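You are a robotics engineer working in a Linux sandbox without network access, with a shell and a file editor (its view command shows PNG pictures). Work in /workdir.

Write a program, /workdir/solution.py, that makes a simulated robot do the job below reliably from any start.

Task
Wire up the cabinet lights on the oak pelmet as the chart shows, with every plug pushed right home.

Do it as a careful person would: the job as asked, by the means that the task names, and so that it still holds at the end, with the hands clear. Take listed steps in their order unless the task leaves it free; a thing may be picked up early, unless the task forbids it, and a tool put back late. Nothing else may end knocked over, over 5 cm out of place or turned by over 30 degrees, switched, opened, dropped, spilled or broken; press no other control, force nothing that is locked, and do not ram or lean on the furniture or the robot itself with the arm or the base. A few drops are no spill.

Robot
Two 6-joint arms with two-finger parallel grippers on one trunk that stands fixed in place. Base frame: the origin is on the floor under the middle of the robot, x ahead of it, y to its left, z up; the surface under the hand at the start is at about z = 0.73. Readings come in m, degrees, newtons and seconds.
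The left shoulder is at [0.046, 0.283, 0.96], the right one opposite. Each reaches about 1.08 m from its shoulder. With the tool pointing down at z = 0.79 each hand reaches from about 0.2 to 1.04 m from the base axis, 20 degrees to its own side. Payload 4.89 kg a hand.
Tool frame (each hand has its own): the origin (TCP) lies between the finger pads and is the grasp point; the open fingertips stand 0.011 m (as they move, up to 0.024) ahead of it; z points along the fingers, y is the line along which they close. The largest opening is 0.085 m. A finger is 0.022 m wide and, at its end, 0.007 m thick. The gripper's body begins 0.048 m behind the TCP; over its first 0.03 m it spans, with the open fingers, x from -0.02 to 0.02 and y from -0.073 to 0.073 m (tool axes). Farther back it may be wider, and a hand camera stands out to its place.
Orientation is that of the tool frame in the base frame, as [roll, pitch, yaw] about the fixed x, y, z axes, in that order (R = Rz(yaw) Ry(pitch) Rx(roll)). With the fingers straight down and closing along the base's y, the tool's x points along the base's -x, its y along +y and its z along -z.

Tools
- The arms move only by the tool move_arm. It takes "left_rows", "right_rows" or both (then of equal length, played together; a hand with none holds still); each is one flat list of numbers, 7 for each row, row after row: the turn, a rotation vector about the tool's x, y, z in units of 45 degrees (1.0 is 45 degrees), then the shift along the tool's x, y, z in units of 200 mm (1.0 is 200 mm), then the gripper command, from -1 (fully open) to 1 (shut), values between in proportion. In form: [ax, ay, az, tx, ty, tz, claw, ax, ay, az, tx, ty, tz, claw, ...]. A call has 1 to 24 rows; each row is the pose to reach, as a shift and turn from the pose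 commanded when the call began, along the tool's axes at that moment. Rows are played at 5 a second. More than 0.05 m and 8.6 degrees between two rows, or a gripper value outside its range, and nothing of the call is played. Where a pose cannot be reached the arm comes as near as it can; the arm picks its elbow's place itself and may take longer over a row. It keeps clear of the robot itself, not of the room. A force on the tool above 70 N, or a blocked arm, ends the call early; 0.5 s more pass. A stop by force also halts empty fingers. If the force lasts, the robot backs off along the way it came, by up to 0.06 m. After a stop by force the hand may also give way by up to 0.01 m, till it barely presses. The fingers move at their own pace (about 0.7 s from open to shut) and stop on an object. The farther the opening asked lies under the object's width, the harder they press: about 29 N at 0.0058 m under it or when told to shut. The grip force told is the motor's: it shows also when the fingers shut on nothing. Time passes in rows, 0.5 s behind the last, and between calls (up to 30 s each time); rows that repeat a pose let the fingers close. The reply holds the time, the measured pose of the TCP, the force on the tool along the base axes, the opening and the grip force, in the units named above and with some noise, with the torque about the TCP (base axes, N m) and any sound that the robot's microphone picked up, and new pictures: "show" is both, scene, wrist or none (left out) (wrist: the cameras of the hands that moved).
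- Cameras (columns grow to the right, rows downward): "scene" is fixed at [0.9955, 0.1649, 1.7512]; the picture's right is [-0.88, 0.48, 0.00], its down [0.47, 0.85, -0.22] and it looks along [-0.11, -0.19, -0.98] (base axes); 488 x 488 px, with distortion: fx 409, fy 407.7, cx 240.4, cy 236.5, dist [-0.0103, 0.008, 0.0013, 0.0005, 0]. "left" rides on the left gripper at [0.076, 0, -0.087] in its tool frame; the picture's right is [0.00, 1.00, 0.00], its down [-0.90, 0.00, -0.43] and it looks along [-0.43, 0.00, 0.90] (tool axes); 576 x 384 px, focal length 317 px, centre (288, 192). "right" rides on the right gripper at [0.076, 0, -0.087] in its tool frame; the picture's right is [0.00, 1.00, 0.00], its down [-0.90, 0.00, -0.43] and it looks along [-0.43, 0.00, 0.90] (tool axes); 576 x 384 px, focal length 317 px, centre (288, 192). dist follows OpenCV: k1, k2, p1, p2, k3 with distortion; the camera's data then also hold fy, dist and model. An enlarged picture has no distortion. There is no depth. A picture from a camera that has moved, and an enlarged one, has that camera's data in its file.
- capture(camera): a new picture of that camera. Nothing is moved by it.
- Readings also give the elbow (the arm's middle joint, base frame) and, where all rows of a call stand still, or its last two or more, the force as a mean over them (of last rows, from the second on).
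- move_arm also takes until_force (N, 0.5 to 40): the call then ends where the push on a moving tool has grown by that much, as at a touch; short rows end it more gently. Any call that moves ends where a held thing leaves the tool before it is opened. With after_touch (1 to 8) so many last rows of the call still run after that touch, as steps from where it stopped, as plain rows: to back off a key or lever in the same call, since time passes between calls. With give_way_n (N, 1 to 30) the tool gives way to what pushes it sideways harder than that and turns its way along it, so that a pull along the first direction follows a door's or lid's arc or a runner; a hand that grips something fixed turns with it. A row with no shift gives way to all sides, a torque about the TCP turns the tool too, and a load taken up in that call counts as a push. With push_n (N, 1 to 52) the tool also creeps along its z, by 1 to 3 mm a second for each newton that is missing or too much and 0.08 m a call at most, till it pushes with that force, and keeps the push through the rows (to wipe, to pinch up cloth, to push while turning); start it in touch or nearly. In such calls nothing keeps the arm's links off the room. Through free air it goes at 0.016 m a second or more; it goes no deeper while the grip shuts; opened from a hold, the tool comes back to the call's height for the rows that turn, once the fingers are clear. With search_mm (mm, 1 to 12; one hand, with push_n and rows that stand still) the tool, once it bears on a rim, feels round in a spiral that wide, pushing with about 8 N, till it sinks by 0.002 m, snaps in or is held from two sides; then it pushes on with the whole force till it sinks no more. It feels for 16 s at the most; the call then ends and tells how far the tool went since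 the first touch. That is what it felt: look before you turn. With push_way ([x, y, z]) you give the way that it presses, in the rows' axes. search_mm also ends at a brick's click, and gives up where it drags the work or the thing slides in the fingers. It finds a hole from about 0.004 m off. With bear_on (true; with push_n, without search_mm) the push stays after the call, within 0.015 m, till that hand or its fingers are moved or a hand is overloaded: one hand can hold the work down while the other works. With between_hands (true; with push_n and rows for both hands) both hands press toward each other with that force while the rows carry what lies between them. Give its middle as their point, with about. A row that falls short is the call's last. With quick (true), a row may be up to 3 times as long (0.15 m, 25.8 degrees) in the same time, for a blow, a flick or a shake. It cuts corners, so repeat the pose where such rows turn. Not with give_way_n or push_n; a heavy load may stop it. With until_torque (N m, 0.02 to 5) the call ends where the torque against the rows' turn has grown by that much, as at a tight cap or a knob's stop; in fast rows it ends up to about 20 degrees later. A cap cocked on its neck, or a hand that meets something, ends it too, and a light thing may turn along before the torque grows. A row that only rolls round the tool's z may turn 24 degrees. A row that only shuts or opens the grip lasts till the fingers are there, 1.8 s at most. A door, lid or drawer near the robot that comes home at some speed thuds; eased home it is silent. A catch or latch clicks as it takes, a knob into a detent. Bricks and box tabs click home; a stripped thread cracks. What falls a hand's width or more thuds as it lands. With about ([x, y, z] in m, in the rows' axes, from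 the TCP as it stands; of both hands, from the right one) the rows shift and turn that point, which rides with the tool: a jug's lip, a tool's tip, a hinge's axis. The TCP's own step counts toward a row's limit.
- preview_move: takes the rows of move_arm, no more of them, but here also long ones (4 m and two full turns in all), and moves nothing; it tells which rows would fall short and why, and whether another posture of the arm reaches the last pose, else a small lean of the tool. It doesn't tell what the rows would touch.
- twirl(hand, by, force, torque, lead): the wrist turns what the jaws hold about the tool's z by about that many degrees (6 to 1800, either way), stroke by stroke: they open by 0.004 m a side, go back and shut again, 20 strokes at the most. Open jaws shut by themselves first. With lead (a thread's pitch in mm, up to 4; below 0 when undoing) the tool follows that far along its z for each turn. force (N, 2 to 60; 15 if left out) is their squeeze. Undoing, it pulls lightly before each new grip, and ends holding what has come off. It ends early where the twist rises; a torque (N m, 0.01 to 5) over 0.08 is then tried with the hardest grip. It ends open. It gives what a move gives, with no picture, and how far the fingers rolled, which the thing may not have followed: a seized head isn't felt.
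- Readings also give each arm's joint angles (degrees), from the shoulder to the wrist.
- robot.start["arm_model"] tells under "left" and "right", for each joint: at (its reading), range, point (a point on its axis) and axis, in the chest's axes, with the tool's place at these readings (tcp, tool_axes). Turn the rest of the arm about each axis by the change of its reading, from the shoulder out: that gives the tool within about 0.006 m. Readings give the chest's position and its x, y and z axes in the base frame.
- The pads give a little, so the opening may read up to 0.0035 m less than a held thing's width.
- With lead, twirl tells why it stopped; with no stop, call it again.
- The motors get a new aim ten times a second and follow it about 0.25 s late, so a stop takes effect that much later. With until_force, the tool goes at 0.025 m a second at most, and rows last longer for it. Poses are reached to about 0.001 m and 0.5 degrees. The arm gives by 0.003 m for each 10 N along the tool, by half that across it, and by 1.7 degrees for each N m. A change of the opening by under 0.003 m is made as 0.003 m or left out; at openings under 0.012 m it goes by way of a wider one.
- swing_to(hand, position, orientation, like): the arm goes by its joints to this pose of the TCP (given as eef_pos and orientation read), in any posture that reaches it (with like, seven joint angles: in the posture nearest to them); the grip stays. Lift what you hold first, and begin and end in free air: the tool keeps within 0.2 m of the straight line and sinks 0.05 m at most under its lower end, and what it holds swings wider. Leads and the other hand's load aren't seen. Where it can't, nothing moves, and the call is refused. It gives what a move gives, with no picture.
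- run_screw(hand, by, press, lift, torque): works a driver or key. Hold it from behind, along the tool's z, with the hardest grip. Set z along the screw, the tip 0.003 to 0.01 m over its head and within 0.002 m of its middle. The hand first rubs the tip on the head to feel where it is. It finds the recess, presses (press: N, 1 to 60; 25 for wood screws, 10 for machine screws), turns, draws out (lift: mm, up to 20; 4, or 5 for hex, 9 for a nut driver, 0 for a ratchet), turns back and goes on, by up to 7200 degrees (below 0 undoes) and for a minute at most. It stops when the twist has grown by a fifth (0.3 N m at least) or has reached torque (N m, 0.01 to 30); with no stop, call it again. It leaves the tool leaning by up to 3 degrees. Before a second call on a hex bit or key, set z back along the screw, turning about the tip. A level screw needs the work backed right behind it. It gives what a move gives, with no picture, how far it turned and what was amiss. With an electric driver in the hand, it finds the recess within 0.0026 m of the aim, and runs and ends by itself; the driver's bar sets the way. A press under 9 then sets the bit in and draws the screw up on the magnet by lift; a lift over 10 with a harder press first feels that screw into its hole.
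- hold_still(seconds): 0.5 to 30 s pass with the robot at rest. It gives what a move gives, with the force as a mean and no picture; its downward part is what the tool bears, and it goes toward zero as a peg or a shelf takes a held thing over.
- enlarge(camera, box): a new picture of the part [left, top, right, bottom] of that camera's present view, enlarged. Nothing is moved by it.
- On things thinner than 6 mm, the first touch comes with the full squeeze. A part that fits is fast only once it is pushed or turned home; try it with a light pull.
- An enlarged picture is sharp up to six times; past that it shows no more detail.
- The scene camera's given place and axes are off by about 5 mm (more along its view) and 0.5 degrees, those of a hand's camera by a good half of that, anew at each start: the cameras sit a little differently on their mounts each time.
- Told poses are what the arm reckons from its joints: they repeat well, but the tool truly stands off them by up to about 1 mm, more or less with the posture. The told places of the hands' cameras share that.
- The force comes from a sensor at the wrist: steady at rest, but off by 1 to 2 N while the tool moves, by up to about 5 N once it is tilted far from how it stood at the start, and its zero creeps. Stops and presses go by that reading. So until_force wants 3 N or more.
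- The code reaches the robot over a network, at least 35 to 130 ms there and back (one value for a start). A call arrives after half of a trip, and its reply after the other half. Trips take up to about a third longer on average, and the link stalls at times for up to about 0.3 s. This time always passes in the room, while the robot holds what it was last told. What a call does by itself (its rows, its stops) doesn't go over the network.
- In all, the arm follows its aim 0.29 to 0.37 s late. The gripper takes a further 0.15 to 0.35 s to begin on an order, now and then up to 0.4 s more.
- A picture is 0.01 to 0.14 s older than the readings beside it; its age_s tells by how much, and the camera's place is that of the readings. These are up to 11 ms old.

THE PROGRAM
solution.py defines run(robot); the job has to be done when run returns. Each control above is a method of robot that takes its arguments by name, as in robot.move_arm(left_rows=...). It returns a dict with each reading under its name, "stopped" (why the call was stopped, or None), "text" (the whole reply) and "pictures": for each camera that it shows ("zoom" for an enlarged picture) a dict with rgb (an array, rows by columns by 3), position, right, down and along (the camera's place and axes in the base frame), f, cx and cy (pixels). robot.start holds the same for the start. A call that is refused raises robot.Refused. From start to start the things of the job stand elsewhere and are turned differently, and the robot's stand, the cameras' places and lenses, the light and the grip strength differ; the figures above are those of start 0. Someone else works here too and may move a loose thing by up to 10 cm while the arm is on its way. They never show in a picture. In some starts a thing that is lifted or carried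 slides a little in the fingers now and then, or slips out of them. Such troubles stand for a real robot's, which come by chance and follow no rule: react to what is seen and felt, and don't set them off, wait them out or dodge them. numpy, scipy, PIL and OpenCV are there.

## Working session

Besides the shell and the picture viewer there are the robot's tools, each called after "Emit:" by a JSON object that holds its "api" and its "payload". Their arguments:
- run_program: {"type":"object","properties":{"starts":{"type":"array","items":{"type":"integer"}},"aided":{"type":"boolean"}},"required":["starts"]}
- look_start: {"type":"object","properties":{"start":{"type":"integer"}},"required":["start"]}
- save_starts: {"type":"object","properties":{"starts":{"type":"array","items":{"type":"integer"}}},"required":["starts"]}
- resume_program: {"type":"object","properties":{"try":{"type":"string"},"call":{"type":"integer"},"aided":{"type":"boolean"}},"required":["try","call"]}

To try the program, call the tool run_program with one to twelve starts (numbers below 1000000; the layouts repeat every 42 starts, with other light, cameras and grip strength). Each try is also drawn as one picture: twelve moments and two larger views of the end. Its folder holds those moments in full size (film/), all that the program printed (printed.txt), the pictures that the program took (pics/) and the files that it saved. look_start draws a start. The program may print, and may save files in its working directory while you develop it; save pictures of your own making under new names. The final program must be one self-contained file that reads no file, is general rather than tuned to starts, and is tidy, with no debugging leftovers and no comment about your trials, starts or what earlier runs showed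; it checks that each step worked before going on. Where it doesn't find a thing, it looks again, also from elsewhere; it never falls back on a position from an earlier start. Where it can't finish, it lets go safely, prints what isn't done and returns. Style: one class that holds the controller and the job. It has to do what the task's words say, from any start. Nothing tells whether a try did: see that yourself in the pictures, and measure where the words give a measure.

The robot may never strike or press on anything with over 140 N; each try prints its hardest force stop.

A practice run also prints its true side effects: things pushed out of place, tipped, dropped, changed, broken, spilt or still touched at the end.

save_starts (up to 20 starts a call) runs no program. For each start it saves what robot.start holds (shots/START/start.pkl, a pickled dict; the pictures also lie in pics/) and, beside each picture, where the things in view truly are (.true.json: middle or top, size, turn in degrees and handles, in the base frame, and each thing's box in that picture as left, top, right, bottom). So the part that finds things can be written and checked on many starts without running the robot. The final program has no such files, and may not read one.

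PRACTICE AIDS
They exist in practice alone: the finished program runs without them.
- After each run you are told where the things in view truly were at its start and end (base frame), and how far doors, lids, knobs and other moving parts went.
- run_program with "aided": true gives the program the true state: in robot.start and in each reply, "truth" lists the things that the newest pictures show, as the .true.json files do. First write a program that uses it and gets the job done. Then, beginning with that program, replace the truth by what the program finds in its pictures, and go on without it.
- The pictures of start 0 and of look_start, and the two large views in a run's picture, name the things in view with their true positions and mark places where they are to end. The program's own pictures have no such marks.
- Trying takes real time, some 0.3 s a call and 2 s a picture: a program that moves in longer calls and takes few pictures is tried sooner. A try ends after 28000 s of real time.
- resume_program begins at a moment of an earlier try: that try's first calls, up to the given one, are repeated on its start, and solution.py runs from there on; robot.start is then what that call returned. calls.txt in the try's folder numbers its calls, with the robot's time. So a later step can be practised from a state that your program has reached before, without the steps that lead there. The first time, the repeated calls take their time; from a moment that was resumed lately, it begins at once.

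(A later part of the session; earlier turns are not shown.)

```bash
cd /workdir && cat src/40_handling.py
```

```text
    # ---------------------------------------------------------------- planning a grip

    def fixtures(self, hand, point):
        """Points on the pelmet and on the seated plugs, near this point."""
        row, _ = self.whereabouts(self.sockets[hand])
        face = [(0, up) for up in np.linspace(0.02, UNIT_HEIGHT, 6)]
        profile = [(0.004, 0.004), (0.004, 0.014), *face, (-0.025, 0.068)]
        clouds = [self.spot(np.arange(row[0] - 0.1, row[-1] + 0.07, 0.005)[:, None], out, up) for out, up in profile]
        shell = box_corners(np.linspace(-BODY[0], BODY[0], 7), *np.outer(BODY[1:], [-1, 1]))
        stub = box_corners(-BODY[0] - np.linspace(0, 0.02, 6), *np.outer([0.003, 0.003], [-1, 1]))
        clouds += [placed(np.vstack([shell, stub]), self.home(hand, socket)) for socket in self.seated]
        points = np.vstack(clouds)
        return points[np.linalg.norm(points - point, axis=1) < 0.14]

    def hanging(self, points):
        """How far a cord that droops from a seated plug may be off the table at these points."""
        tails = self.sockets["left"][sorted(self.seated)] + (2 * BODY[0] + BOOT_LENGTH) * self.out
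        distance = np.linalg.norm((points[:, None] - tails)[..., :2], axis=2).min(1, initial=1.0)
        return np.interp(distance, [0.02, 0.085], [SOCKET_HEIGHT, 0])

    def clutter(self, scene, plug):
        """Points on top of the other cords, and of the other plugs, that lie round this plug."""
        mask = (scene.masks["red"] | scene.masks["white"]) & ~self.cover(scene, plug.colour, plug.pose, 3)
        stout = morph(mask, cv2.MORPH_OPEN, 19)
        near = np.linalg.norm(scene.grid[::3, ::3] - plug.pose[0], axis=2) < 0.06
        cords, plugs = (scene.grid[::3, ::3][near & part[::3, ::3]] for part in (mask & ~stout, stout))
        cords = cords[abs((cords - plug.pose[0]) @ plug.pose[1][:, 1]) > BODY[1]]
        return cords + np.outer(self.hanging(cords), UP), seen_at(scene.view, plugs, self.table + 2 * BODY[2])

    def grips(self, scene, plug, hand):
        """The ways in which this hand can take the plug, each with a cost."""
        fixtures = self.fixtures(hand, plug.pose[0])
        cords, plugs = self.clutter(scene, plug)
        pin = plug.pose[1][:, 0]
        frame = turn(heading(pin) * UP) @ turn([0, -np.arcsin(pin[2]), 0])
        ahead, aside, _ = placed(np.vstack([cords, plugs]), inverse((plug.pose[0], frame))).T
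        snagged = np.sum((abs(ahead - 0.015) < 0.017) & (abs(aside) < 0.014)) > 5
        flanked = all(np.sum((abs(ahead - end) < 0.009) & (abs(aside) < 0.011)) > 3 for end in (0.021, -0.018))
        retreat = snagged * (0.004 * UP - 0.045 * pin * [1, 1, 0])  # draws the pin out from under a cord
        grips = []
        for yaw, lean, roll in itertools.product((0, np.pi), (0, -10, 10, 20), (0, -6, 6, -11, 11, -16, 16, -20, 20)):
            axes = frame @ turn(np.radians([roll, 0, 0])) @ turn(np.radians([0, -lean, 0])) @ downward(yaw)
            if not all(self.reachable(hand, plug.pose[0] - FINGERTIP * axes[:, 2] + by + up * UP, axes)
                       for by in (0, retreat) for up in (-0.005, 0.07)):
                continue
            for opening, back, floor in itertools.product((0.026, 0.019), (0.006, 0.002, 0.011), (0.0014, 0.0042)):
                position = plug.pose[0] - back * pin - 0.005 * UP - FINGERTIP * axes[:, 2]
                tips = box_corners((-PAD, PAD), np.array([-1, 1]) * (opening / 2 + 0.006), [FINGERTIP])
                raised = max(self.table + floor - placed(tips, (position, axes))[:, 2].min(), 0)
                tool = position + raised * UP, axes
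                room = gripper_clearance(np.vstack([fixtures, fixtures - retreat]), tool, opening)
                if raised > 0.006 or room < 0.002:
                    continue
                x, y, z = placed(cords, inverse(tool)).T
                under = (abs(x) < PAD + 0.001) & (abs(y) < opening / 2 + 0.009)
                cost = (abs(lean) / 10 + abs(roll) / 4 + 700 * raised + 250 * abs(back - 0.006) + (opening < 0.02)
                        + 1000 * max(0.006 - room, 0) + 0.1 * under.sum() + 0.2 * (z[under] < FINGERTIP).sum()
                        + 3000 * max(0.002 - gripper_clearance(plugs, tool, opening), 0) + 2 * snagged + 20 * flanked)
                grips.append(Record(cost=cost, hand=hand, tool=tool, opening=opening, firm=raised < 0.0035,
                                    retreat=retreat, hold=squared(compose(inverse(tool), (plug.pose[0], frame)))))
        return grips

    def errand(self, grip, socket):
        """What it costs to bring a plug that is taken like this to the socket; None if it can't get there."""
        hand = grip.hand
        position, axes = compose(self.home(hand, socket), inverse(grip.hold))
        if not grip.firm or not all(self.reachable(hand, position + out * self.out, axes) for out in (0, 0.05)):
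            return None
        swung = abs(self.yaw(hand, position, axes) - self.yaw(hand, *grip.tool))
        if swung > np.radians(190) or gripper_clearance(self.fixtures(hand, position), (position, axes), 0.02) < 0.0015:
            return None
        return 0.4 * swung ** 2

    def best_grip(self, grips, socket):
        """The cheapest of these grips. One that isn't direct only serves to lay the plug somewhere better."""
        best = Record(total=np.inf)
        for grip in sorted(grips, key=lambda grip: grip.cost):
            if grip.cost < best.total:
                errand = self.errand(grip, socket)
                total = grip.cost + (DETOUR + 1 if errand is None else errand)
                best = min(best, Record(**vars(grip), total=total, direct=errand is not None), key=lambda g: g.total)
        return best

    # ---------------------------------------------------------------- taking and laying down

    @staticmethod
    def triangulate(views, colour, flat):
        """The pose of a plug that may rest on a cord or hang, given how it would lie if it were flat."""
        guesses = [(seen_at(views[0], flat[0], flat[0][2] + up), flat[1]) for up in (0, 0.007, 0.015)]
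        pose, share = max((fit_plug(views, colour, guess, [4, 4, 6, 8, 15, 8], 0.003) for guess in guesses),
                          key=lambda fit: fit[1])
        if share < 0.4:
            raise RuntimeError("the plug is not where it was seen")
        if pose[0][2] - flat[0][2] < 0.0016 and abs(pose[1][2, 0]) < 0.07:
            pose, _ = fit_plug(views, colour, flat, [3, 3, 0.2, 1, 0.1, 8])
        return pose

    def take(self, plug, grip, socket):
        """Look closely at the plug from two places, and grip it. Returns the grip that was used."""
        def plan():
            chosen = self.best_grip(self.grips(scene, plug, hand), socket)
            if chosen.total > limit:
                raise RuntimeError("there is less room to take the plug than it seemed")
            self.opening[hand] = chosen.opening
            return chosen

        hand, colour, (position, axes) = grip.hand, plug.colour, plug.pose
        self.taken_at.append(position)
        attitude, limit = grip.tool[1], grip.total + 1.3 * shyness(position, self.taken_at)
        hovers = [(position + attitude @ ([ahead, 0, -0.2] - CAMERA_PLACE), attitude) for ahead in (0.035, 0.05, 0.075)]
        inward = unit((self.arms[hand].base - position) * [1, 1, 0])
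        hovers = [(place + back * inward, attitude) for back in (0, 0.02, 0.05) for place, _ in hovers]
        if not self.look_from(hand, hovers):
            raise RuntimeError("the plug is out of reach")
        along, out = self.whereabouts(position)
        views = [self.close_up(hand, position, 2)]
        scene = self.top_view(views[0], hand, (along - 0.09, along + 0.09), (out - 0.09, out + 0.09))
        same = [other for other in self.free_plugs(scene, colour)
                if np.linalg.norm(other.pose[0] - position) < 0.012 and other.pose[1][:, 0] @ axes[:, 0] > 0.8]
        if not same:
            raise RuntimeError("the plug is not where it was seen")
        plug = same[0]
        plug.pose, _ = fit_plug(views, colour, plug.pose, [3, 3, 0.1, 1, 0.1, 8])
        position, axes = plan().tool
        self.travel(hand, position + 0.07 * UP, axes, step=0.025)
        self.shift(hand, -0.045 * UP, step=0.025, rest=2)
        views.append(self.close_up(hand, plug.pose[0], 3))
        plug.pose = self.triangulate(views, colour, plug.pose)
        grip = plan()
        grip.hold = self.grasp(hand, grip.tool, plug.pose)
        if grip.retreat.any():
            position, axes = self.pose(hand)
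            self.move(hand, (position + grip.retreat * UP, axes), (position + grip.retreat, axes),
                      step=0.005, until_force=6)
        return grip

    def lower(self, hand, position, axes):
        """Come down gently on a pose, and stop at a touch."""
        self.among_cords.add(hand)
        self.move(hand, (position + 0.018 * UP, axes), (position, axes), step=0.003, until_force=4)
        return np.linalg.norm(self.pose(hand)[0] - position) < 0.004

    def grasp(self, hand, tool, pose):
        """Come down and shut on the plug at this pose. Returns its pose in the hand."""
        if not self.lower(hand, *tool):
            raise RuntimeError("something is in the fingers' way")
        self.set_fingers(hand, 0.0)
        if not self.holds_plug(hand):
            raise RuntimeError("the fingers did not shut on the plug alone")
        return squared(compose(inverse(self.pose(hand)), pose))

    def holds_plug(self, hand):
        return abs(self.state[hand + "_opening"] - 2 * BODY[1]) < 0.002

    def let_go(self, hand, opening=0.021):
        """Open a little, and draw the hand up clear of the work."""
        if self.opening[hand] == 0:
            self.set_fingers(hand, max(opening, self.state[hand + "_opening"] + 0.006))
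        position, axes = self.pose(hand)
        if (rise := self.table + 0.115 - position[2]) > 0.002:
            self.travel(hand, position + rise * UP, axes, step=0.02, rest=0, until_force=10)

    def put_down(self, hand):
        """Lower whatever the hand holds to the table, and let go."""
        if self.opening[hand] == 0 and self.state[hand + "_opening"] > 0.001:
            self.shift(hand, (self.table + FINGERTIP + 0.005 - self.pose(hand)[0][2]) * UP, step=0.004, until_force=4)
        self.let_go(hand)

    def carry(self, hand, position, axes, rest=0):
        """Bring what the hand holds to a pose. Where a cord draws tight, go back to slacken it."""
        start, attitude = self.pose(hand)
        if self.travel(hand, position, axes, step=0.015, rest=rest, until_force=6):
            self.strained |= self.seated
            self.travel(hand, np.r_[start[:2], self.pose(hand)[0][2]], attitude, step=0.015, until_force=12)
            raise RuntimeError("the lead is caught or has slipped")

    def lift(self, hand):
        """Raise a plug over the seated ones, and far enough from the face to be turned."""
        position, axes = self.pose(hand)
        position = np.r_[position[:2], self.table + SOCKET_HEIGHT + 0.045]
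        self.carry(hand, position, axes)
        if (away := 0.055 - self.whereabouts(position)[1]) > 0:
            self.carry(hand, position + away * self.out, axes)

    def open_ground(self, points):
        """How far these points are from anything that lies on the table."""
        columns, rows = np.moveaxis(self.on_map(self.scene, points), -1, 0)
        return ndimage.map_coordinates(self.scene.room, [rows, columns], order=1)

    def lay_down(self, hand, hold, socket):
        """Lay the held plug on open ground before its socket. Returns where."""
        self.lift(hand)
        station, _ = self.whereabouts((2 * self.sockets[hand][socket] + self.sockets[hand][self.far_end[socket]]) / 3)
        choices = np.array(list(itertools.product(np.linspace(-0.1, 0.1, 11), np.linspace(0.075, 0.165, 7),
                                                  np.radians([0, -35, 35, -70, 70, -110, 110]))))
        poses = [(self.spot(station + aside, out, BODY[2] + 0.001), turn((heading(-self.out) + skew) * UP))
                 for aside, out, skew in choices]
        room = self.open_ground(np.array([placed(np.outer([-0.015, 0, 0.012], [1, 0, 0]), pose) for pose in poses]))
        costs = 400 * np.maximum(0.025 - room.min(1), 0) + abs(choices - [0, 0.1, 0]) @ [20, 20, 2]
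        for k in np.argsort(costs):
            position, axes = compose(poses[k], inverse(hold))
            if (all(self.reachable(hand, position + up * UP, axes) for up in (0, 0.05))
                    and abs(self.yaw(hand, position, axes) - self.yaw(hand, *self.pose(hand))) < np.radians(150)):
                self.carry(hand, position + 0.048 * UP, axes)
                self.lower(hand, position, axes)
                self.let_go(hand)
                return poses[k][0]
        raise RuntimeError("there is no place to lay the plug")

    def drags(self, cord, k, socket):
        """Where a cord that is taken at point k may be pulled to: the cost, the place and the turn of each."""
        pulls = np.array([length * turn(angle * UP)[:, 0] for angle in np.radians(np.arange(0, 360, 15))
                          for length in (0.06, 0.09, 0.12, 0.16)])
        plug = cord[0] + (BODY[0] + BOOT_LENGTH) * unit(cord[0] - cord[3])
        for end in np.linspace(cord[k], cord[k] + pulls, 10):
            leash = plug - end
            plug = end + leash * np.minimum(1, (k * STRIDE + 0.028) / np.linalg.norm(leash, axis=1, keepdims=True))
        body = plug + np.multiply.outer([-0.018, 0, 0.018], unit(leash))
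        dragged = np.linalg.norm(cord[k:] - end[:, None], axis=2) > 0.7 * STRIDE * np.arange(len(cord) - k)
        strand = np.linspace(end, cord[k + dragged.sum(1) - 1], 20)
        twist = wrap(heading(-leash.T) - heading(cord[k + 2] - cord[k - 2]))
        cost = (twist ** 2 + 400 * np.maximum(0.022 - self.open_ground(body).min(0), 0)
                + 100 * np.maximum(0.02 - self.open_ground(end), 0)
                + 300 * np.maximum(0.05 - np.linalg.norm(strand - plug, axis=2).min(0), 0)
                + 40 * np.maximum(np.linalg.norm(plug - self.sockets["left"][socket], axis=1) - 0.2, 0))
        along, out = self.whereabouts(np.array([*body, end]))
        good = (abs(along) < 0.42).all(0) & (abs(out - 0.21) < 0.15).all(0)
        good &= np.linalg.norm(body[0] - cord[0], axis=1) > 0.025
        if self.far_end[socket] in self.seated:
            anchor, _ = self.home("left", self.far_end[socket])
            good &= np.linalg.norm(end - anchor, axis=1) < (len(cord) - k) * STRIDE - 0.015
        return zip(cost[good], end[good], np.clip(twist[good], -1.2, 1.2))

    def best_tow(self, hand, plug, socket, others):
        """Where to take a plug's cord, clear of these others, and where to drag it, so that its loose end comes
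        into the open."""
        cord = plug.cord if plug.socket is None else plug.cord[::-1]
        options, mingled = [], 0
        tips = box_corners((-0.008, 0, 0.008), (-0.012, 0.012), [0])
        for k in range(6, len(cord) - 30, 2):
            yaw = heading(cord[k + 2] - cord[k - 2])
            starts = cord[k] + np.outer([0, -0.005, 0.005], turn(yaw * UP)[:, 1])
            room = [self.open_ground(placed(tips, (start, turn(yaw * UP)))).min() for start in starts]
            apart = np.linalg.norm(np.vstack([cord[k + 20:], *others]) - cord[k], axis=1).min()
            mingled += apart < 0.005  # past such places the cord may have been mistaken for another
            if max(room) > 0.003 and self.open_ground(cord[k - 3:k + 4]).max() < 0.001:
                cost = 1000 * (max(0.008 - max(room), 0) + max(0.02 + 0.3 * self.hanging(cord[[k]])[0] - apart, 0))
                cost += 0.06 * k + mingled + 1.5 * shyness(cord[k], self.towed_at)
                options += [(cost + more, starts[np.argmax(room)], yaw, end, twist)
                            for more, end, twist in self.drags(cord, k, socket)]
        for cost, start, yaw, end, twist in sorted(options, key=lambda option: option[0])[:400]:
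            for facing in sorted((yaw, yaw + np.pi), key=np.cos):
                tool, goal = ((np.r_[place[:2], self.table + FINGERTIP + 0.001], downward(facing + by))
                              for place, by in ((start, 0), (end, twist)))
                if all(self.reachable(hand, place, axes) and self.reachable(hand, place + 0.09 * UP, axes)
                       and gripper_clearance(self.fixtures(hand, place), (place, axes), 0.02) > 0.003
                       for place, axes in (tool, goal)):
                    return Record(cost=cost, hand=hand, tool=tool, goal=goal)
        return None

    def tow(self, plan):
        """Drag a plug into the open by its cord."""
        hand, (position, axes) = plan.hand, plan.tool
        self.towed_at.append(position)
        self.use(hand)
        self.opening[hand] = 0.017
        self.travel(hand, position + 0.09 * UP, axes)
        self.shift(hand, -0.06 * UP, step=0.025)
        if not self.lower(hand, position, axes) or not 0.001 < self.set_fingers(hand, 0.0) < 3 * CORD_RADIUS:
            raise RuntimeError("the fingers did not shut on the cord alone")
        self.lift(hand)
        position, axes = plan.goal
        self.carry(hand, position + 0.045 * UP, axes)
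        self.put_down(hand)

    # ---------------------------------------------------------------- plugging in

    def held(self, hand, colour, hold):
        """Where the plug now lies in the hand; None if it has slid too far to be pushed in."""
        if not self.holds_plug(hand):
            return None
        guess = compose(self.pose(hand), hold)
        pose, share = fit_plug([self.close_up(hand, guess[0], 3)], colour, guess, [1, 0.5, 1, 1, 1, 1], 0.003)
        now = squared(compose(inverse(self.pose(hand)), pose))
        return now if share > 0.4 and np.linalg.norm(now[0] - hold[0]) < 0.003 else None

    def enter(self, hand, gripped, socket):
        """Carry the plug to the socket and feel its pin into the hole. Returns its pose in the hand, or None."""
        position, axes = compose(self.home(hand, socket), inverse(gripped))
        self.lift(hand)
        for _ in range(2):
            self.carry(hand, position + 0.045 * self.out + 0.025 * UP, axes, rest=2)
            hold = self.held(hand, self.colour[socket], gripped)
            if hold is None or self.feel_in(hand, hold, socket):
                return hold
            self.shift(hand, 0.035 * self.out, step=0.006)
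        return None

    def feel_in(self, hand, hold, socket):
        """Set the pin before the socket and feel for the hole. Returns whether it went in."""
        pin, home = PIN_LENGTH[self.colour[socket]], self.home(hand, socket)
        position, axes = compose(home, inverse(hold))
        before = position + (pin + 0.003) * self.out
        self.carry(hand, before + 0.004 * self.out + 0.022 * UP, axes)
        self.carry(hand, before, axes, rest=1)
        self.snapped = False
        self.latched.discard(socket)
        self.tries[socket] += 1
        width = min(2 + 2 * self.tries[socket], 10)
        self.play(hand, [self.pose(hand)] * 3, push_n=16, search_mm=width, push_way=hold[1][:, 0].tolist(),
                  about=placed(np.array([BODY[0] + pin, 0, 0]), hold).tolist())
        depth, aside, above = compose(inverse(home), compose(self.pose(hand), hold))[0] + [pin, 0, 0]
        return self.snapped or (depth > 0.003 and np.hypot(aside, above) < 0.0006 * width)

    def push_home(self, hand, hold, socket):
        """Push straight in, allowing for the arm's give, till the plug snaps; then press it against its seat."""
        def push(force):
            aim = np.r_[ARM_GIVE * force, offset], turn([0, -WRIST_GIVE * force * hold[0][2], 0])
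            goal = compose(compose(home, aim), inverse(hold))
            self.move(hand, goal, step=0.001, rest=6, until_force=min(force + 6, 40))
            self.shift(hand, ARM_GIVE * (self.force(hand) @ self.out) * 0.8 * self.out)

        home = self.home(hand, socket)
        offset = np.clip(compose(inverse(home), compose(self.pose(hand), hold))[0][1:], -0.0003, 0.0003)
        for force in (FIRM_PUSH, HARD_PUSH):
            if not self.snapped and socket not in self.latched & self.strained:
                push(force)
        if self.snapped:
            self.latched.add(socket)
        if socket in self.latched:
            push(FIRM_PUSH)
        self.strained.discard(socket)

    def inspect(self, hand, socket):
        """The pose of the plug in a socket, if any: seen from above and, unless it is clearly home, from aside too."""
        position, axes = self.home(hand, socket)
        toward = np.sign((self.arms[hand].base - position) @ self.along) * self.along
        views = []
        for aside in (0, 0.06):
            shifts = np.outer(aside + np.array([0, 0.02, 0.04]), toward)
            if not self.look_from(hand, [self.vantage(position + 0.19 * UP + by, position + by / 2) for by in shifts]):
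                raise RuntimeError("the socket is out of reach")
            views.append(self.close_up(hand, position, 3))
            guesses = [(position + out * self.out, axes) for out in (0, 0.004, 0.008)]
            pose, share = max((fit_plug(views, self.colour[socket], guess, [3, 2, 2, 5, 8, 5]) for guess in guesses),
                              key=lambda fit: fit[1])
            if share > 0.78 and self.is_home(hand, pose, socket):
                break
        return pose if share > 0.3 else None

    def is_home(self, hand, pose, socket):
        return (pose[0] - self.home(hand, socket)[0]) @ self.out < 0.0017

    def regrip(self, hand, pose, socket):
        """Take a fresh grip on a plug that is in its socket, and set it straight. Returns its pose in the hand."""
        pin = pose[1][:, 0]
        axes = turn(swing(-self.out, pin)) @ downward(heading(self.out if self.out[0] < 0 else -self.out))
        position = pose[0] - 0.008 * pin - (FINGERTIP - 0.008) * axes[:, 2]
        self.opening[hand] = 0.024
        self.move(hand, (position + 0.06 * UP, axes))
        hold = self.grasp(hand, (position, axes), pose)
        position, axes = compose(self.home(hand, socket), inverse(hold))
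        gap = (pose[0] - self.home(hand, socket)[0]) @ self.out
        self.snapped = False
        self.move(hand, (position + gap * self.out, axes), step=0.001, until_force=10)
        return hold

    def verify(self, socket):
        """See whether a socket's plug is right home. One that isn't is pushed again, and at last taken out."""
        hand = min(HANDS, key=lambda hand: np.linalg.norm(self.arms[hand].base - self.sockets[hand][socket])
                   + 0.03 * (hand in self.parked))
        for pushes in range(3):
            pose = self.inspect(hand, socket)
            self.seated.discard(socket)
            if pose is None:
                return
            if socket in self.latched - self.strained and self.is_home(hand, pose, socket):
                break
            if pushes < 2:
                self.push_home(hand, self.regrip(hand, pose, socket), socket)
                self.let_go(hand)
            elif self.tries[socket] < 3:
                hold = self.regrip(hand, pose, socket)
                self.shift(hand, 0.06 * self.out, step=0.004)
                self.note_move(self.colour[socket], pose[0], self.lay_down(hand, hold, socket))
                return
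        else:
            print(f"The plug in socket {socket + 1} goes no deeper, but may not be right home.")
        self.seated.add(socket)
```

```bash
cd /workdir && cat src/50_job.py; cat ed.py; cat s.sh; cat dev_head.py e7.py
```

```text
    # ---------------------------------------------------------------- the job

    def likely_loops(self, socket, cord):
        """Ways in which this cord may come to hang from the socket. A long loop flops toward where it lay."""
        ends, _ = self.whereabouts(self.sockets["left"][[socket, self.far_end[socket]]])
        half = CORD_LENGTH[self.colour[socket]] / 2 - 0.03
        sag = np.sqrt(max(half ** 2 - ends.var(), 0))
        lay = np.subtract(self.whereabouts(cord[len(cord) // 2]), (ends.mean(), 0.05))
        pull = 0.4 * np.arctan2(*lay) * min(1.2 * half / np.linalg.norm(lay), 1) ** 2
        leans = (sag / 0.19) ** 3 * (pull + np.linspace(-0.5, 0.5, 7)[:, None])
        bights = self.spot(ends.mean() + half * np.sin(leans), 0.05 + sag * np.cos(leans))
        return np.hstack([np.linspace(self.spot(end, 0.045), bights + aside * self.along, 20, axis=1)
                          for end, aside in zip(sorted(ends), (-0.015, 0.015))])

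    def precedence(self, loose):
        """For each loose plug and each socket of an empty pair: how much more the leads get in each other's way
        if that plug's lead goes there next, than they do in the best order."""
        leads = [frozenset(k for k, other in enumerate(loose) if other is plug or other is plug.mate) for plug in loose]
        pairs = {frozenset(pair) for pair in self.far_end.items() if self.seated.isdisjoint(pair)}

        @functools.cache
        def trouble(lead, pair, later):
            loops = self.likely_loops(min(pair), loose[min(lead)].cord)
            cord = loose[min(later)].cord
            crossed = (np.linalg.norm(loops[:, :, None] - cord, axis=3).min((1, 2)) < 0.02).mean()
            cost = 0.3 * sum(crowding(cord, loose[k]) for k in lead) + 2 * crossed * np.ptp(loops, axis=0).max()
            for k in later:
                penned = np.interp(self.whereabouts(loose[k].pose[0])[1], [0.05, 0.15], [1, 0])  # hard to free there
                cost += (0.5 + penned) * crowding(loops, loose[k]).mean() + 0.5 * crossed * penned
            return cost

        def openings(leads, pairs):
            return {(lead, pair): sum(trouble(lead, pair, later) for later in leads - {lead})
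                    + min(openings(leads - {lead}, pairs - {pair}).values(), default=0)
                    for lead in leads for pair in pairs if loose[min(lead)].colour == self.colour[min(pair)]}

        costs = openings(set(leads), pairs)
        return {(k, socket): cost - min(costs.values())
                for (lead, pair), cost in costs.items() for k in lead for socket in pair}

    def choices(self, plugs, doubt):
        """Which plug may go to which socket next, each with a cost. A pairing counts if its margin beats doubt."""
        loose = []
        for plug in [plug for plug in plugs if plug.socket is None]:
            mate = plug.mate if plug.certainty > doubt else None
            if mate and mate.socket is not None:
                yield -45, plug, self.far_end[mate.socket]
            elif mate or all(other.socket is None for other in plugs if other.colour == plug.colour):
                loose.append(plug)
        for (k, socket), trouble in self.precedence(loose).items():
            plug, mate, mouth = loose[k], loose[k].mate, self.sockets["left"][socket]
            cost = 25 * trouble + 5 * np.linalg.norm(plug.pose[0] - mouth) + 30 * self.whereabouts(plug.pose[0])[1]
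            cost -= min([10] + [grip.cost for hand in HANDS for grip in plug.grips[hand]])  # it gets no easier later
            if mate and plug.certainty > doubt:
                apart = mate.pose[0] - plug.pose[0]
                cost += 3 * ((apart @ plug.pose[1][:, 1] > 0) != (self.far_end[socket] < socket))
                cost += 4 * (apart @ self.out < 0)
                cost += 300 * max(0.07 - np.linalg.norm(mate.pose[0] - mouth - 0.04 * self.out), 0)
            else:
                cost += 12
            yield cost, plug, socket

    def next_step(self, attempt):
        """The best thing to do with the leads as they lie, as a function to call."""
        colours = sorted({self.colour[k] for k in self.colour.keys() - self.seated})
        plugs = [plug for colour in colours for plug in self.trace_leads(self.scene, colour)]
        for plug in [plug for plug in plugs if plug.socket is None]:
            over = [(abs(placed(cord, inverse(plug.pose))) < [0.019, 0.009, 1]).all(1).sum()
                    for cord in [other.cord for other in plugs] + self.scene.loops]
            plug.hindrance = shyness(plug.pose[0], self.taken_at) + 20 * (max(over) > 7)
            plug.grips = {hand: self.grips(self.scene, plug, hand) for hand in HANDS}
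        best = Record(cost=np.inf)

        def consider(cost, hand, *action):
            if (cost := cost + (hand in self.parked)) < best.cost:
                best.cost, best.action = cost, functools.partial(*action)

        choices = sorted(self.choices(plugs, CERTAIN - 3 * attempt), key=lambda choice: choice[0])
        for (cost, plug, socket), hand in itertools.product(choices, HANDS):
            if cost < best.cost:
                grip = self.best_grip(plug.grips[hand], socket)
                consider(cost + grip.total + plug.hindrance, hand, self.plug_in, plug, grip, socket)
        if attempt > 1:  # a plug that is hidden is drawn out by the cord from its seated mate
            choices += [(0, plug, self.far_end[plug.socket]) for plug in plugs
                        if plug.socket is not None and not plug.mate]
        for (cost, plug, socket), hand in itertools.product(choices, HANDS):
            others = [other.cord for other in plugs if other is not plug and other is not plug.mate]
            if cost + DETOUR < best.cost and (plan := self.best_tow(hand, plug, socket, others + self.scene.loops)):
                consider(cost + DETOUR + plan.cost, hand, self.tow, plan)
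        if best.cost == np.inf:
            raise RuntimeError("no plug that is needed can be taken")
        return best.action

    def plug_in(self, plug, grip, socket):
        """Put the plug in its socket, or lay it where it can be taken properly."""
        grip = self.take(plug, grip, socket)
        hand = grip.hand
        hold = grip.direct and self.enter(hand, grip.hold, socket)
        if not hold:
            self.note_move(plug.colour, plug.pose[0], self.lay_down(hand, grip.hold, socket))
            return
        self.note_move(plug.colour, plug.pose[0], self.home(hand, socket)[0])
        self.taken_at, self.towed_at = [], []
        self.push_home(hand, hold, socket)
        self.let_go(hand)
        self.verify(socket)

    def advance(self, attempt):
        self.scene = self.survey(attempt)
        known = set(self.seated)
        for socket in range(SOCKETS):
            if self.looks_taken(self.scene, socket) != (socket in known):
                self.verify(socket)
        if self.seated == known:
            self.next_step(attempt)()

    def wire_up(self):
        setbacks = 0
        for _ in range(6 * SOCKETS):
            before = len(self.seated)
            try:
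                self.free_hands()
                if before < SOCKETS:
                    self.advance(setbacks)
                else:
                    for socket in range(SOCKETS):
                        self.verify(socket)
                    if len(self.seated) == SOCKETS:
                        return
            except TROUBLES as trouble:
                print(f"Trying again: {trouble}.")
            setbacks = 0 if len(self.seated) > before else setbacks + 1
            if setbacks > 14:
                break
        raise RuntimeError("too many tries failed")

    def free_hands(self):
        for hand in set(HANDS) - self.parked:
            self.put_down(hand)
            self.withdraw(hand)

    def run(self):
        try:
            self.find_pelmet()
            self.read_chart()
            self.find_sockets()
            self.wire_up()
            print("All leads are plugged in as the chart shows.")
        except TROUBLES as trouble:
            empty = [k + 1 for k in range(SOCKETS) if k not in self.seated]
            print(f"Not done, as {trouble}: sockets {empty}, counted from the driver, have no plug home.")
        try:
            self.free_hands()
            for hand in HANDS:
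                self.park(hand)
        except TROUBLES as trouble:
            print(f"The hands could not be drawn clear: {trouble}.")


def run(robot):
    Wiring(robot).run()
import re,glob
def sub(old,new,cnt=1):
    hits=[f for f in glob.glob('/workdir/src/*.py') if old in open(f).read()]
    assert len(hits)==1,(hits,old)
    s=open(hits[0]).read(); assert cnt==0 or s.count(old)==cnt,(s.count(old),old)
    open(hits[0],'w').write(s.replace(old,new))
def func(new,name=None):
    name=name or re.search(r'def (\w+)\(',new).group(1)
    for f in glob.glob('/workdir/src/*.py'):
        s=open(f).read(); m=re.search(r'^( *)def %s\(.*\n(?:\1 +.*\n|\n(?=\n*\1 ))*'%name,s,re.M)
        if m:
            new=new.strip('\n')
            open(f,'w').write(s[:m.start()]+(new+'\n' if new else '')+s[m.end()+(0 if new else 1):]); return
    raise KeyError(name)
#!/bin/bash
# brief summary of a batch
for d in runs/$1_*; do echo "== ${d#runs/} snaps $(grep -c '^ push' $d/out.txt) $(grep -o "'heard': '[^']*'" $d/out.txt | grep -v "a snap'" | sort | uniq -c | tr '\n' ' ')"
awk '/^survey/{s=$2} /^TAKE/{for(i=1;i<=NF;i++) if($i=="->") printf "%s%s ", $(i+1), ($NF=="True"?"":"~")} /^(PRINT|CRASH|SLID|NOSNAP|REPUSH|TOW|DOUBT|NOTHOME|[A-Za-z]*Error)/{l=$0; sub(/PRINT (Trying again: )?/,"",l); if(l~/^All leads/) l="OK"; if(l~/^TOW/) l="TOW " $NF; printf "[%s:%s] ", s, substr(l,1,48)} END{print ""}' $d/out.txt; done

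import pickle, time, builtins, traceback
LOG = open('out.txt', 'w')
np.set_printoptions(suppress=True, linewidth=200, precision=4, legacy='1.25')
def dbg(*a): builtins.print(*a, file=LOG, flush=True)
def pstr(p): return f"{(p[0]*1e3).round(1)} {Rotation.from_matrix(p[1]).as_euler('xyz',degrees=True).round(1)}"
KEEP=[]
_fit=fit_plug
def fit_plug(views,colour,guess,*a,**k):
    r=_fit(views,colour,guess,*a,**k); KEEP.append(('fit',list(views),colour,guess,a,k,r))
    dbg('  fit',len(KEEP)-1,len(views),pstr(r[0]),round(r[1],2),'| tool',pstr(compose(inverse(views[-1].tool),r[0])))
    return r
class Spy:
    def __init__(s,r): s.r=r; s.start=r.start; s.Refused=r.Refused; s.n=0
    def __getattr__(s,name):
        def f(**k):
            s.n+=1
            o=getattr(s.r,name)(**k)
            if name=='move_arm':
                h='left' if 'left_rows' in k else 'right'
                opt={a:b for a,b in k.items() if 'rows' not in a and a not in('push_way','about')}
                extra={a:b for a,b in o.items() if not a.startswith(('left','right','chest')) and a not in('time','text','pictures','stopped','truth')}
                if o['stopped'] or extra or VERB[0]: dbg('   #',s.n,o['time'],h,opt,(o['stopped'] or '')[:75],o[h+'_eef_pos'],o[h+'_orientation'],o[h+'_force'],o[h+'_opening'],extra)
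            return o
        return f
VERB=[0]
def dump(w): pickle.dump((KEEP,{k:v for k,v in vars(w).items() if k not in('robot','state')}),open('log.pkl','wb'))
def print(*a): dbg('PRINT',*a)
class Dev(Wiring):
    def mm(s,p): return np.multiply(s.whereabouts(p),1e3).round()
    def survey(s,a):
        sc=super().survey(a); KEEP.append(('survey',sc.view,sc.hand,{c:[p.copy() for p in v] for c,v in s.pairs.items()},set(s.seated)))
        dbg('survey',sum(k[0]=='survey' for k in KEEP)-1,sc.hand,'call',s.robot.n,'t',s.state['time'],sorted(s.seated)); return sc
    def trace_leads(s,sc,c):
        P=super().trace_leads(sc,c)
        dbg('  seen',c,' '.join('%s(%d,%d,%d)>%s:%.0f'%('' if p.socket is None else 'S',*s.mm(p.pose[0]),np.degrees(wrap(heading(p.pose[1][:,0])-heading(-s.out))),p.mate and [q is p.mate for q in P].index(True),p.certainty) for p in P)); return P
    def take(s,p,g,k):
        dbg('TAKE',p.colour,s.mm(p.pose[0]),'->',k,g.hand,round(g.total,1),g.direct)
        g=super().take(p,g,k); dbg(' took',round(g.total,1),g.direct,pstr(g.hold),s.state[g.hand+'_opening'],'retreat' if g.retreat.any() else ''); return g
    def held(s,h,c,hold):
        r=super().held(h,c,hold); dbg(' held' if r else 'SLID',r and pstr(r),len(KEEP)-1); return r
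    def push_home(s,h,hold,k):
        rel=lambda: pstr(compose(inverse(s.home(h,k)),compose(s.pose(h),hold)))
        a=rel(); b=s.snapped; st=k in s.strained&s.latched; super().push_home(h,hold,k); r=s.snapped; dbg('REPUSH' if st else ' push' if r else 'NOSNAP',a,b,rel(),r)
    def inspect(s,h,k):
        r=super().inspect(h,k); dbg(' inspect' if r and s.is_home(h,r,k) else 'NOTHOME',k,r and pstr(compose(inverse(s.home(h,k)),r)),len(KEEP)-1); return r
    def looks_taken(s,sc,k):
        r=super().looks_taken(sc,k)
        if r!=(k in s.seated): dbg('DOUBT',k,r)
        return r
    def lay_down(s,*a):
        r=super().lay_down(*a); dbg('LAID',s.mm(r)); return r
    def tow(s,p):
        dbg('TOW',p.hand,s.mm(p.tool[0]),s.mm(p.goal[0]),round(p.cost,1)); VERB[0]=1
        try: super().tow(p)
        finally: VERB[0]=0
def run(robot):
    w=Dev(Spy(robot))
    try: w.run()
    except Exception: dbg('CRASH',traceback.format_exc())
    dbg('END',w.state['time'],w.origin,w.along); w.scene=None; dump(w)
```

```bash
cd /workdir && cat src/20_pelmet.py
```

```text
    # ---------------------------------------------------------------- the pelmet and its chart

    def find_pelmet(self):
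        for x, y, hand in itertools.product((0.66, 0.5, 0.82), (0.12, 0.3), HANDS):
            target = np.array([x, y * np.sign(self.arms[hand].base[1]), self.table])
            eye = np.array([min(x, 0.62), target[1], self.table + 0.52])
            if self.look_from(hand, [self.vantage(eye, target)]) and self.spot_lamps(self.picture(hand), target):
                return
        raise RuntimeError("the pelmet was not found")

    def spot_lamps(self, view, middle):
        """Set the pelmet's frame from three bright discs in line with the blue distributor."""
        step = 0.001
        grid = sheet(middle + (UNIT_HEIGHT + 0.002) * UP, np.eye(3)[0], (-0.4, 0.4), np.eye(3)[1], (-0.5, 0.5), step)
        rgb = sample(view.rgb, project(view, grid))
        disc = (np.hypot(*np.mgrid[-30:31, -30:31]) * step < LAMP_RADIUS).astype(np.float32)
        discs = [grid[i, j] for i, j, _ in peaks(rgb[..., 2].astype(np.float32), disc, 0.75)[:6]]
        for first, second, third in itertools.permutations(discs, 3):
            pitch = (third - first) / 2
            if np.linalg.norm(first + pitch - second) > 0.005 or not 0.06 < np.linalg.norm(pitch) < 0.11:
                continue
            along = unit(pitch)
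            out = np.cross(along, UP)
            blue = grid[is_blue(rgb)] - first
            blue = blue[(abs(blue @ out) < LAMP_SETBACK) & (abs(blue @ along + 0.15) < 0.12)]
            if len(blue) * step ** 2 > 0.005:
                self.along, self.out = along, out
                self.origin = first - 1.55 * pitch + LAMP_SETBACK * out
                self.origin[2] = self.table
                return True
        return False

    def rings(self, view):
        """The middles of the pale rings round the sockets."""
        grid = sheet(self.spot(0, 0, SOCKET_HEIGHT), self.along, (-0.4, 0.4), UP, (-0.045, 0.045))
        grey = view.rgb.min(2).astype(np.float32)
        radius = np.hypot(*np.mgrid[-23:24, -23:24]) * PIXEL
        template = cv2.GaussianBlur(((radius < RING_RADIUS) & (radius > 0.0028)).astype(np.float32), (0, 0), 1.2)
        angle = np.linspace(0, 2 * np.pi, 48, endpoint=False)
        shape = np.c_[np.cos(angle), np.sin(angle), np.ones(48), np.cos(2 * angle), np.sin(2 * angle)]
        plane = np.array([self.along, UP])
        radii = RING_RADIUS + np.linspace(-0.0025, 0.0025, 101)
        spokes = (shape[:, :2] @ plane)[:, None] * radii[:, None]
        found = []
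        for i, j, _ in peaks(sample(grey, project(view, grid)), template, 0.72):
            middle = grid[i, j]
            for _ in range(2):
                slope = ndimage.gaussian_filter1d(sample(grey, project(view, middle + spokes)), 6, order=1)
                edge = 1000 * (radii[slope.argmin(1)] - RING_RADIUS)
                fit = least_squares(lambda x: shape @ x - edge, np.zeros(5), loss="cauchy", f_scale=0.15)
                middle = middle + fit.x[:2] @ plane / 1000
            if np.percentile(abs(fit.fun), 80) < 0.35 and abs(fit.x[2]) < 2 and np.hypot(*fit.x[3:]) < 0.7:
                found.append(seen_at(view, middle, self.table + SOCKET_HEIGHT))
        return found

    def view_sockets(self, hand, distance):
        """Pictures of this hand's part of the pelmet from many sides, with the wrist turned many ways."""
        side = np.sign((self.arms[hand].base - self.origin) @ self.along)
        plans = []
        for along, degrees in ((0.19, -35), (0.0, -45), (0.08, -95), (0.08, 95), (0.0, 45), (0.19, 35)):
            yaw = heading(self.out) + np.radians(degrees)
            target = self.spot(0.02 + side * along, 0, SOCKET_HEIGHT)
            aside = (downward(yaw)[:, 0] @ self.along) * self.along * (0.3 if along > 0.1 else 0.85)
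            poses = [self.vantage(target + distance * unit(out * self.out + UP + share * aside), target,
                                  yaw + change * np.sign(degrees))
                     for change in (0, 0.3, 0.6) for share in (1, 0.5, 0) for out in (1.1, 0.9, 0.7)]
            plans += [pose for pose in poses if self.reachable(hand, *pose, spare=1.5)][:1]
        plans.sort(key=lambda pose: self.posture(hand, *pose).twist)
        return [self.mosaic(hand, 2, 2) for pose in plans if self.look_from(hand, [pose])]

    def adjust(self, hand, views):
        """Find the camera's mounting together with the straight row of sockets that it saw."""
        sightings = [Record(view=view, station=(point - self.origin) @ self.along, pixel=project(mounted, point))
                     for view in views for mounted in [remounted(view, self.mount[hand])]
                     for point in self.rings(mounted)]
        if len(sightings) < 12:
            return np.empty((0, 3))
        sightings.sort(key=lambda s: s.station)
        stations = np.array([s.station for s in sightings])
        labels = np.r_[0, np.cumsum(np.diff(stations) > 0.018)]
        guess = ndimage.median(stations, labels, np.unique(labels))

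        def row(x):
            along = (guess + x[10:])[:, None]
            return self.spot(along, x[6] + x[7] * along, SOCKET_HEIGHT + x[8] + x[9] * along)

        def misfit(x):  # x in mrad and mm
            places = row(x / 1000)
            errors = [project(remounted(s.view, x[:6] / 1000), places[k]) - s.pixel for s, k in zip(sightings, labels)]
            return np.r_[np.ravel(errors) / 0.4, x[:6] / [5, 5, 5, 3, 3, 7]]

        fit = least_squares(misfit, np.zeros(10 + len(guess)), loss="soft_l1")
        agreeing = abs(fit.fun[:-6]).reshape(-1, 2).max(1) < 6
        self.mount[hand] = fit.x[:6] / 1000
        return row(fit.x / 1000)[np.bincount(labels, agreeing) > 1]

    def find_sockets(self):
        views = {hand: [] for hand in HANDS}
        for distance in (0.23, 0.26, 0.21):
            for hand in sorted(HANDS, key=lambda hand: hand in self.parked):
                self.mount[hand] = np.zeros(6)
                views[hand] += self.view_sockets(hand, distance)
            for _ in range(2):
                complete = self.merge_sockets(*(self.adjust(hand, views[hand]) for hand in HANDS))
            if complete:
                return
        raise RuntimeError("the sockets were not found")

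    def merge_sockets(self, left, right):
        """Give each arm the whole row, filling in from the other what it didn't see."""
        shared = np.linalg.norm(left[:, None] - right, axis=2) < 0.008
        if not shared.any() or len(left) + len(right) - shared.sum() != SOCKETS:
            return False
        offset = np.median((left[:, None] - right)[shared], 0)
        rows = np.vstack([left, right[~shared.any(0)] + offset]), np.vstack([right, left[~shared.any(1)] - offset])
        self.sockets = {hand: row[np.argsort(row @ self.along)] for hand, row in zip(HANDS, rows)}
        row = self.sockets["left"] - offset / 2
        self.along = unit((row[-3:] - row[:3]).sum(0) * [1, 1, 0])
        self.out = np.cross(self.along, UP)
        self.origin = row.mean(0) - SOCKET_HEIGHT * UP
        self.table = self.origin[2]
        return True

    def read_chart(self):
        """Note the leads that the chart shows, and where the chart stands."""
        hand = min(HANDS, key=lambda hand: hand in self.parked)
        side = np.sign((self.arms[hand].base - self.origin) @ self.along)
        views = []
        for along in (0.12, 0.0, -0.07, 0.06, 0.19):
            eyes = [self.spot(0.01 + side * along, out, 0.47) for out in (0.03, -0.02, -0.07, -0.12, 0.1)]
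            if self.look_from(hand, [self.vantage(eye, self.spot(0.01, -0.24, 0.13)) for eye in eyes]):
                views.append(self.mosaic(hand, 2, 2))
                grid = self.locate_chart(*views[-2:]) if len(views) > 1 else None
                if grid is not None and (leads := self.drawn_leads(sample(views[-1].rgb, project(views[-1], grid)))):
                    for colour, a, b in leads:
                        self.colour.update({a: colour, b: colour})
                        self.far_end.update({a: b, b: a})
                    return
        raise RuntimeError("the chart could not be read")

    def locate_chart(self, *views):
        """Triangulate the chart's print. Returns a grid over the sheet, top row first."""
        sift = cv2.SIFT_create(2000)
        (marks_a, looks_a), (marks_b, looks_b) = (sift.detectAndCompute(view.rgb, None) for view in views)
        matches = cv2.BFMatcher(crossCheck=True).match(looks_a, looks_b)
        a = rays(views[0], np.array([marks_a[m.queryIdx].pt for m in matches]))
        b = rays(views[1], np.array([marks_b[m.trainIdx].pt for m in matches]))
        base, across = views[1].position - views[0].position, np.cross(a, b)
        depth = (np.cross(base, b) * across).sum(1) / (across ** 2).sum(1)
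        points = views[0].position + a * depth[:, None] - self.origin
        along, out, up = points @ self.along, points @ self.out, points[:, 2]
        good = (abs(unit(across) @ base) < 0.0015) & (abs(along) < 0.3) & (abs(out + 0.3) < 0.18) & (up > 0.01)
        terms = np.c_[np.ones(len(up)), along, up][good]
        if len(terms) < 20:
            return None
        plane = [-0.17, 0, -0.5]
        for loss in ("soft_l1", "cauchy"):
            fit = least_squares(lambda x: terms @ x - out[good], plane, loss=loss, f_scale=0.003)
            plane = fit.x
        if np.sum(abs(fit.fun) < 0.005) < 15:
            return None
        level = unit(self.along + plane[1] * self.out)
        slope = UP + plane[2] * self.out
        slope = unit(slope - level * (slope @ level))
        self.ridge = self.spot(0, plane[0]) + CHART_HEIGHT * slope, level
        return sheet(self.ridge[0], level, (-0.35, 0.35), -slope, (0, CHART_HEIGHT))

    @staticmethod
    def drawn_leads(rgb):
        """Follow the lines that hang from the chart's row of units, which is in the pelmet's order.
        Returns (colour, socket, socket) for each."""
        boxes = np.flatnonzero(is_blue(rgb).sum(1) * PIXEL > 0.07)
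        if len(boxes) == 0 or boxes[-1] > len(rgb) - 100:
            return None
        rgb = rgb[boxes[-1] + 20:]
        grey = cv2.GaussianBlur(rgb[..., 1], (0, 0), 1)
        ink = abs(grey / (cv2.medianBlur(grey, 81) + 1.0) - 1) > 0.1
        ink = cv2.morphologyEx(ink.astype(np.uint8), cv2.MORPH_CLOSE, np.ones((13, 13), np.uint8))
        depth = ink.cumprod(0).sum(0)
        labels, count = ndimage.label(ndimage.binary_closing(depth > 40, iterations=4))
        drops = [np.flatnonzero(labels == k + 1) for k in range(count)]
        drops = [(int(columns.mean()), int(np.median(depth[columns]))) for columns in drops if 5 < len(columns) < 25]
        lines = [(a, b) for (a, deep_a), (b, deep_b) in itertools.combinations(drops, 2)
                 if abs(deep_a - deep_b) < 12
                 and ink[np.linspace(deep_a, deep_b, b - a).astype(int) - 6, np.arange(a, b)].mean() > 0.9]
        ends = sorted(itertools.chain(*lines))
        if len(set(ends)) != SOCKETS or len(ends) != SOCKETS:
            return None
        return [("red" if redness(rgb[:30, a]).mean() > 55 else "white", ends.index(a), ends.index(b))
                for a, b in lines]
```

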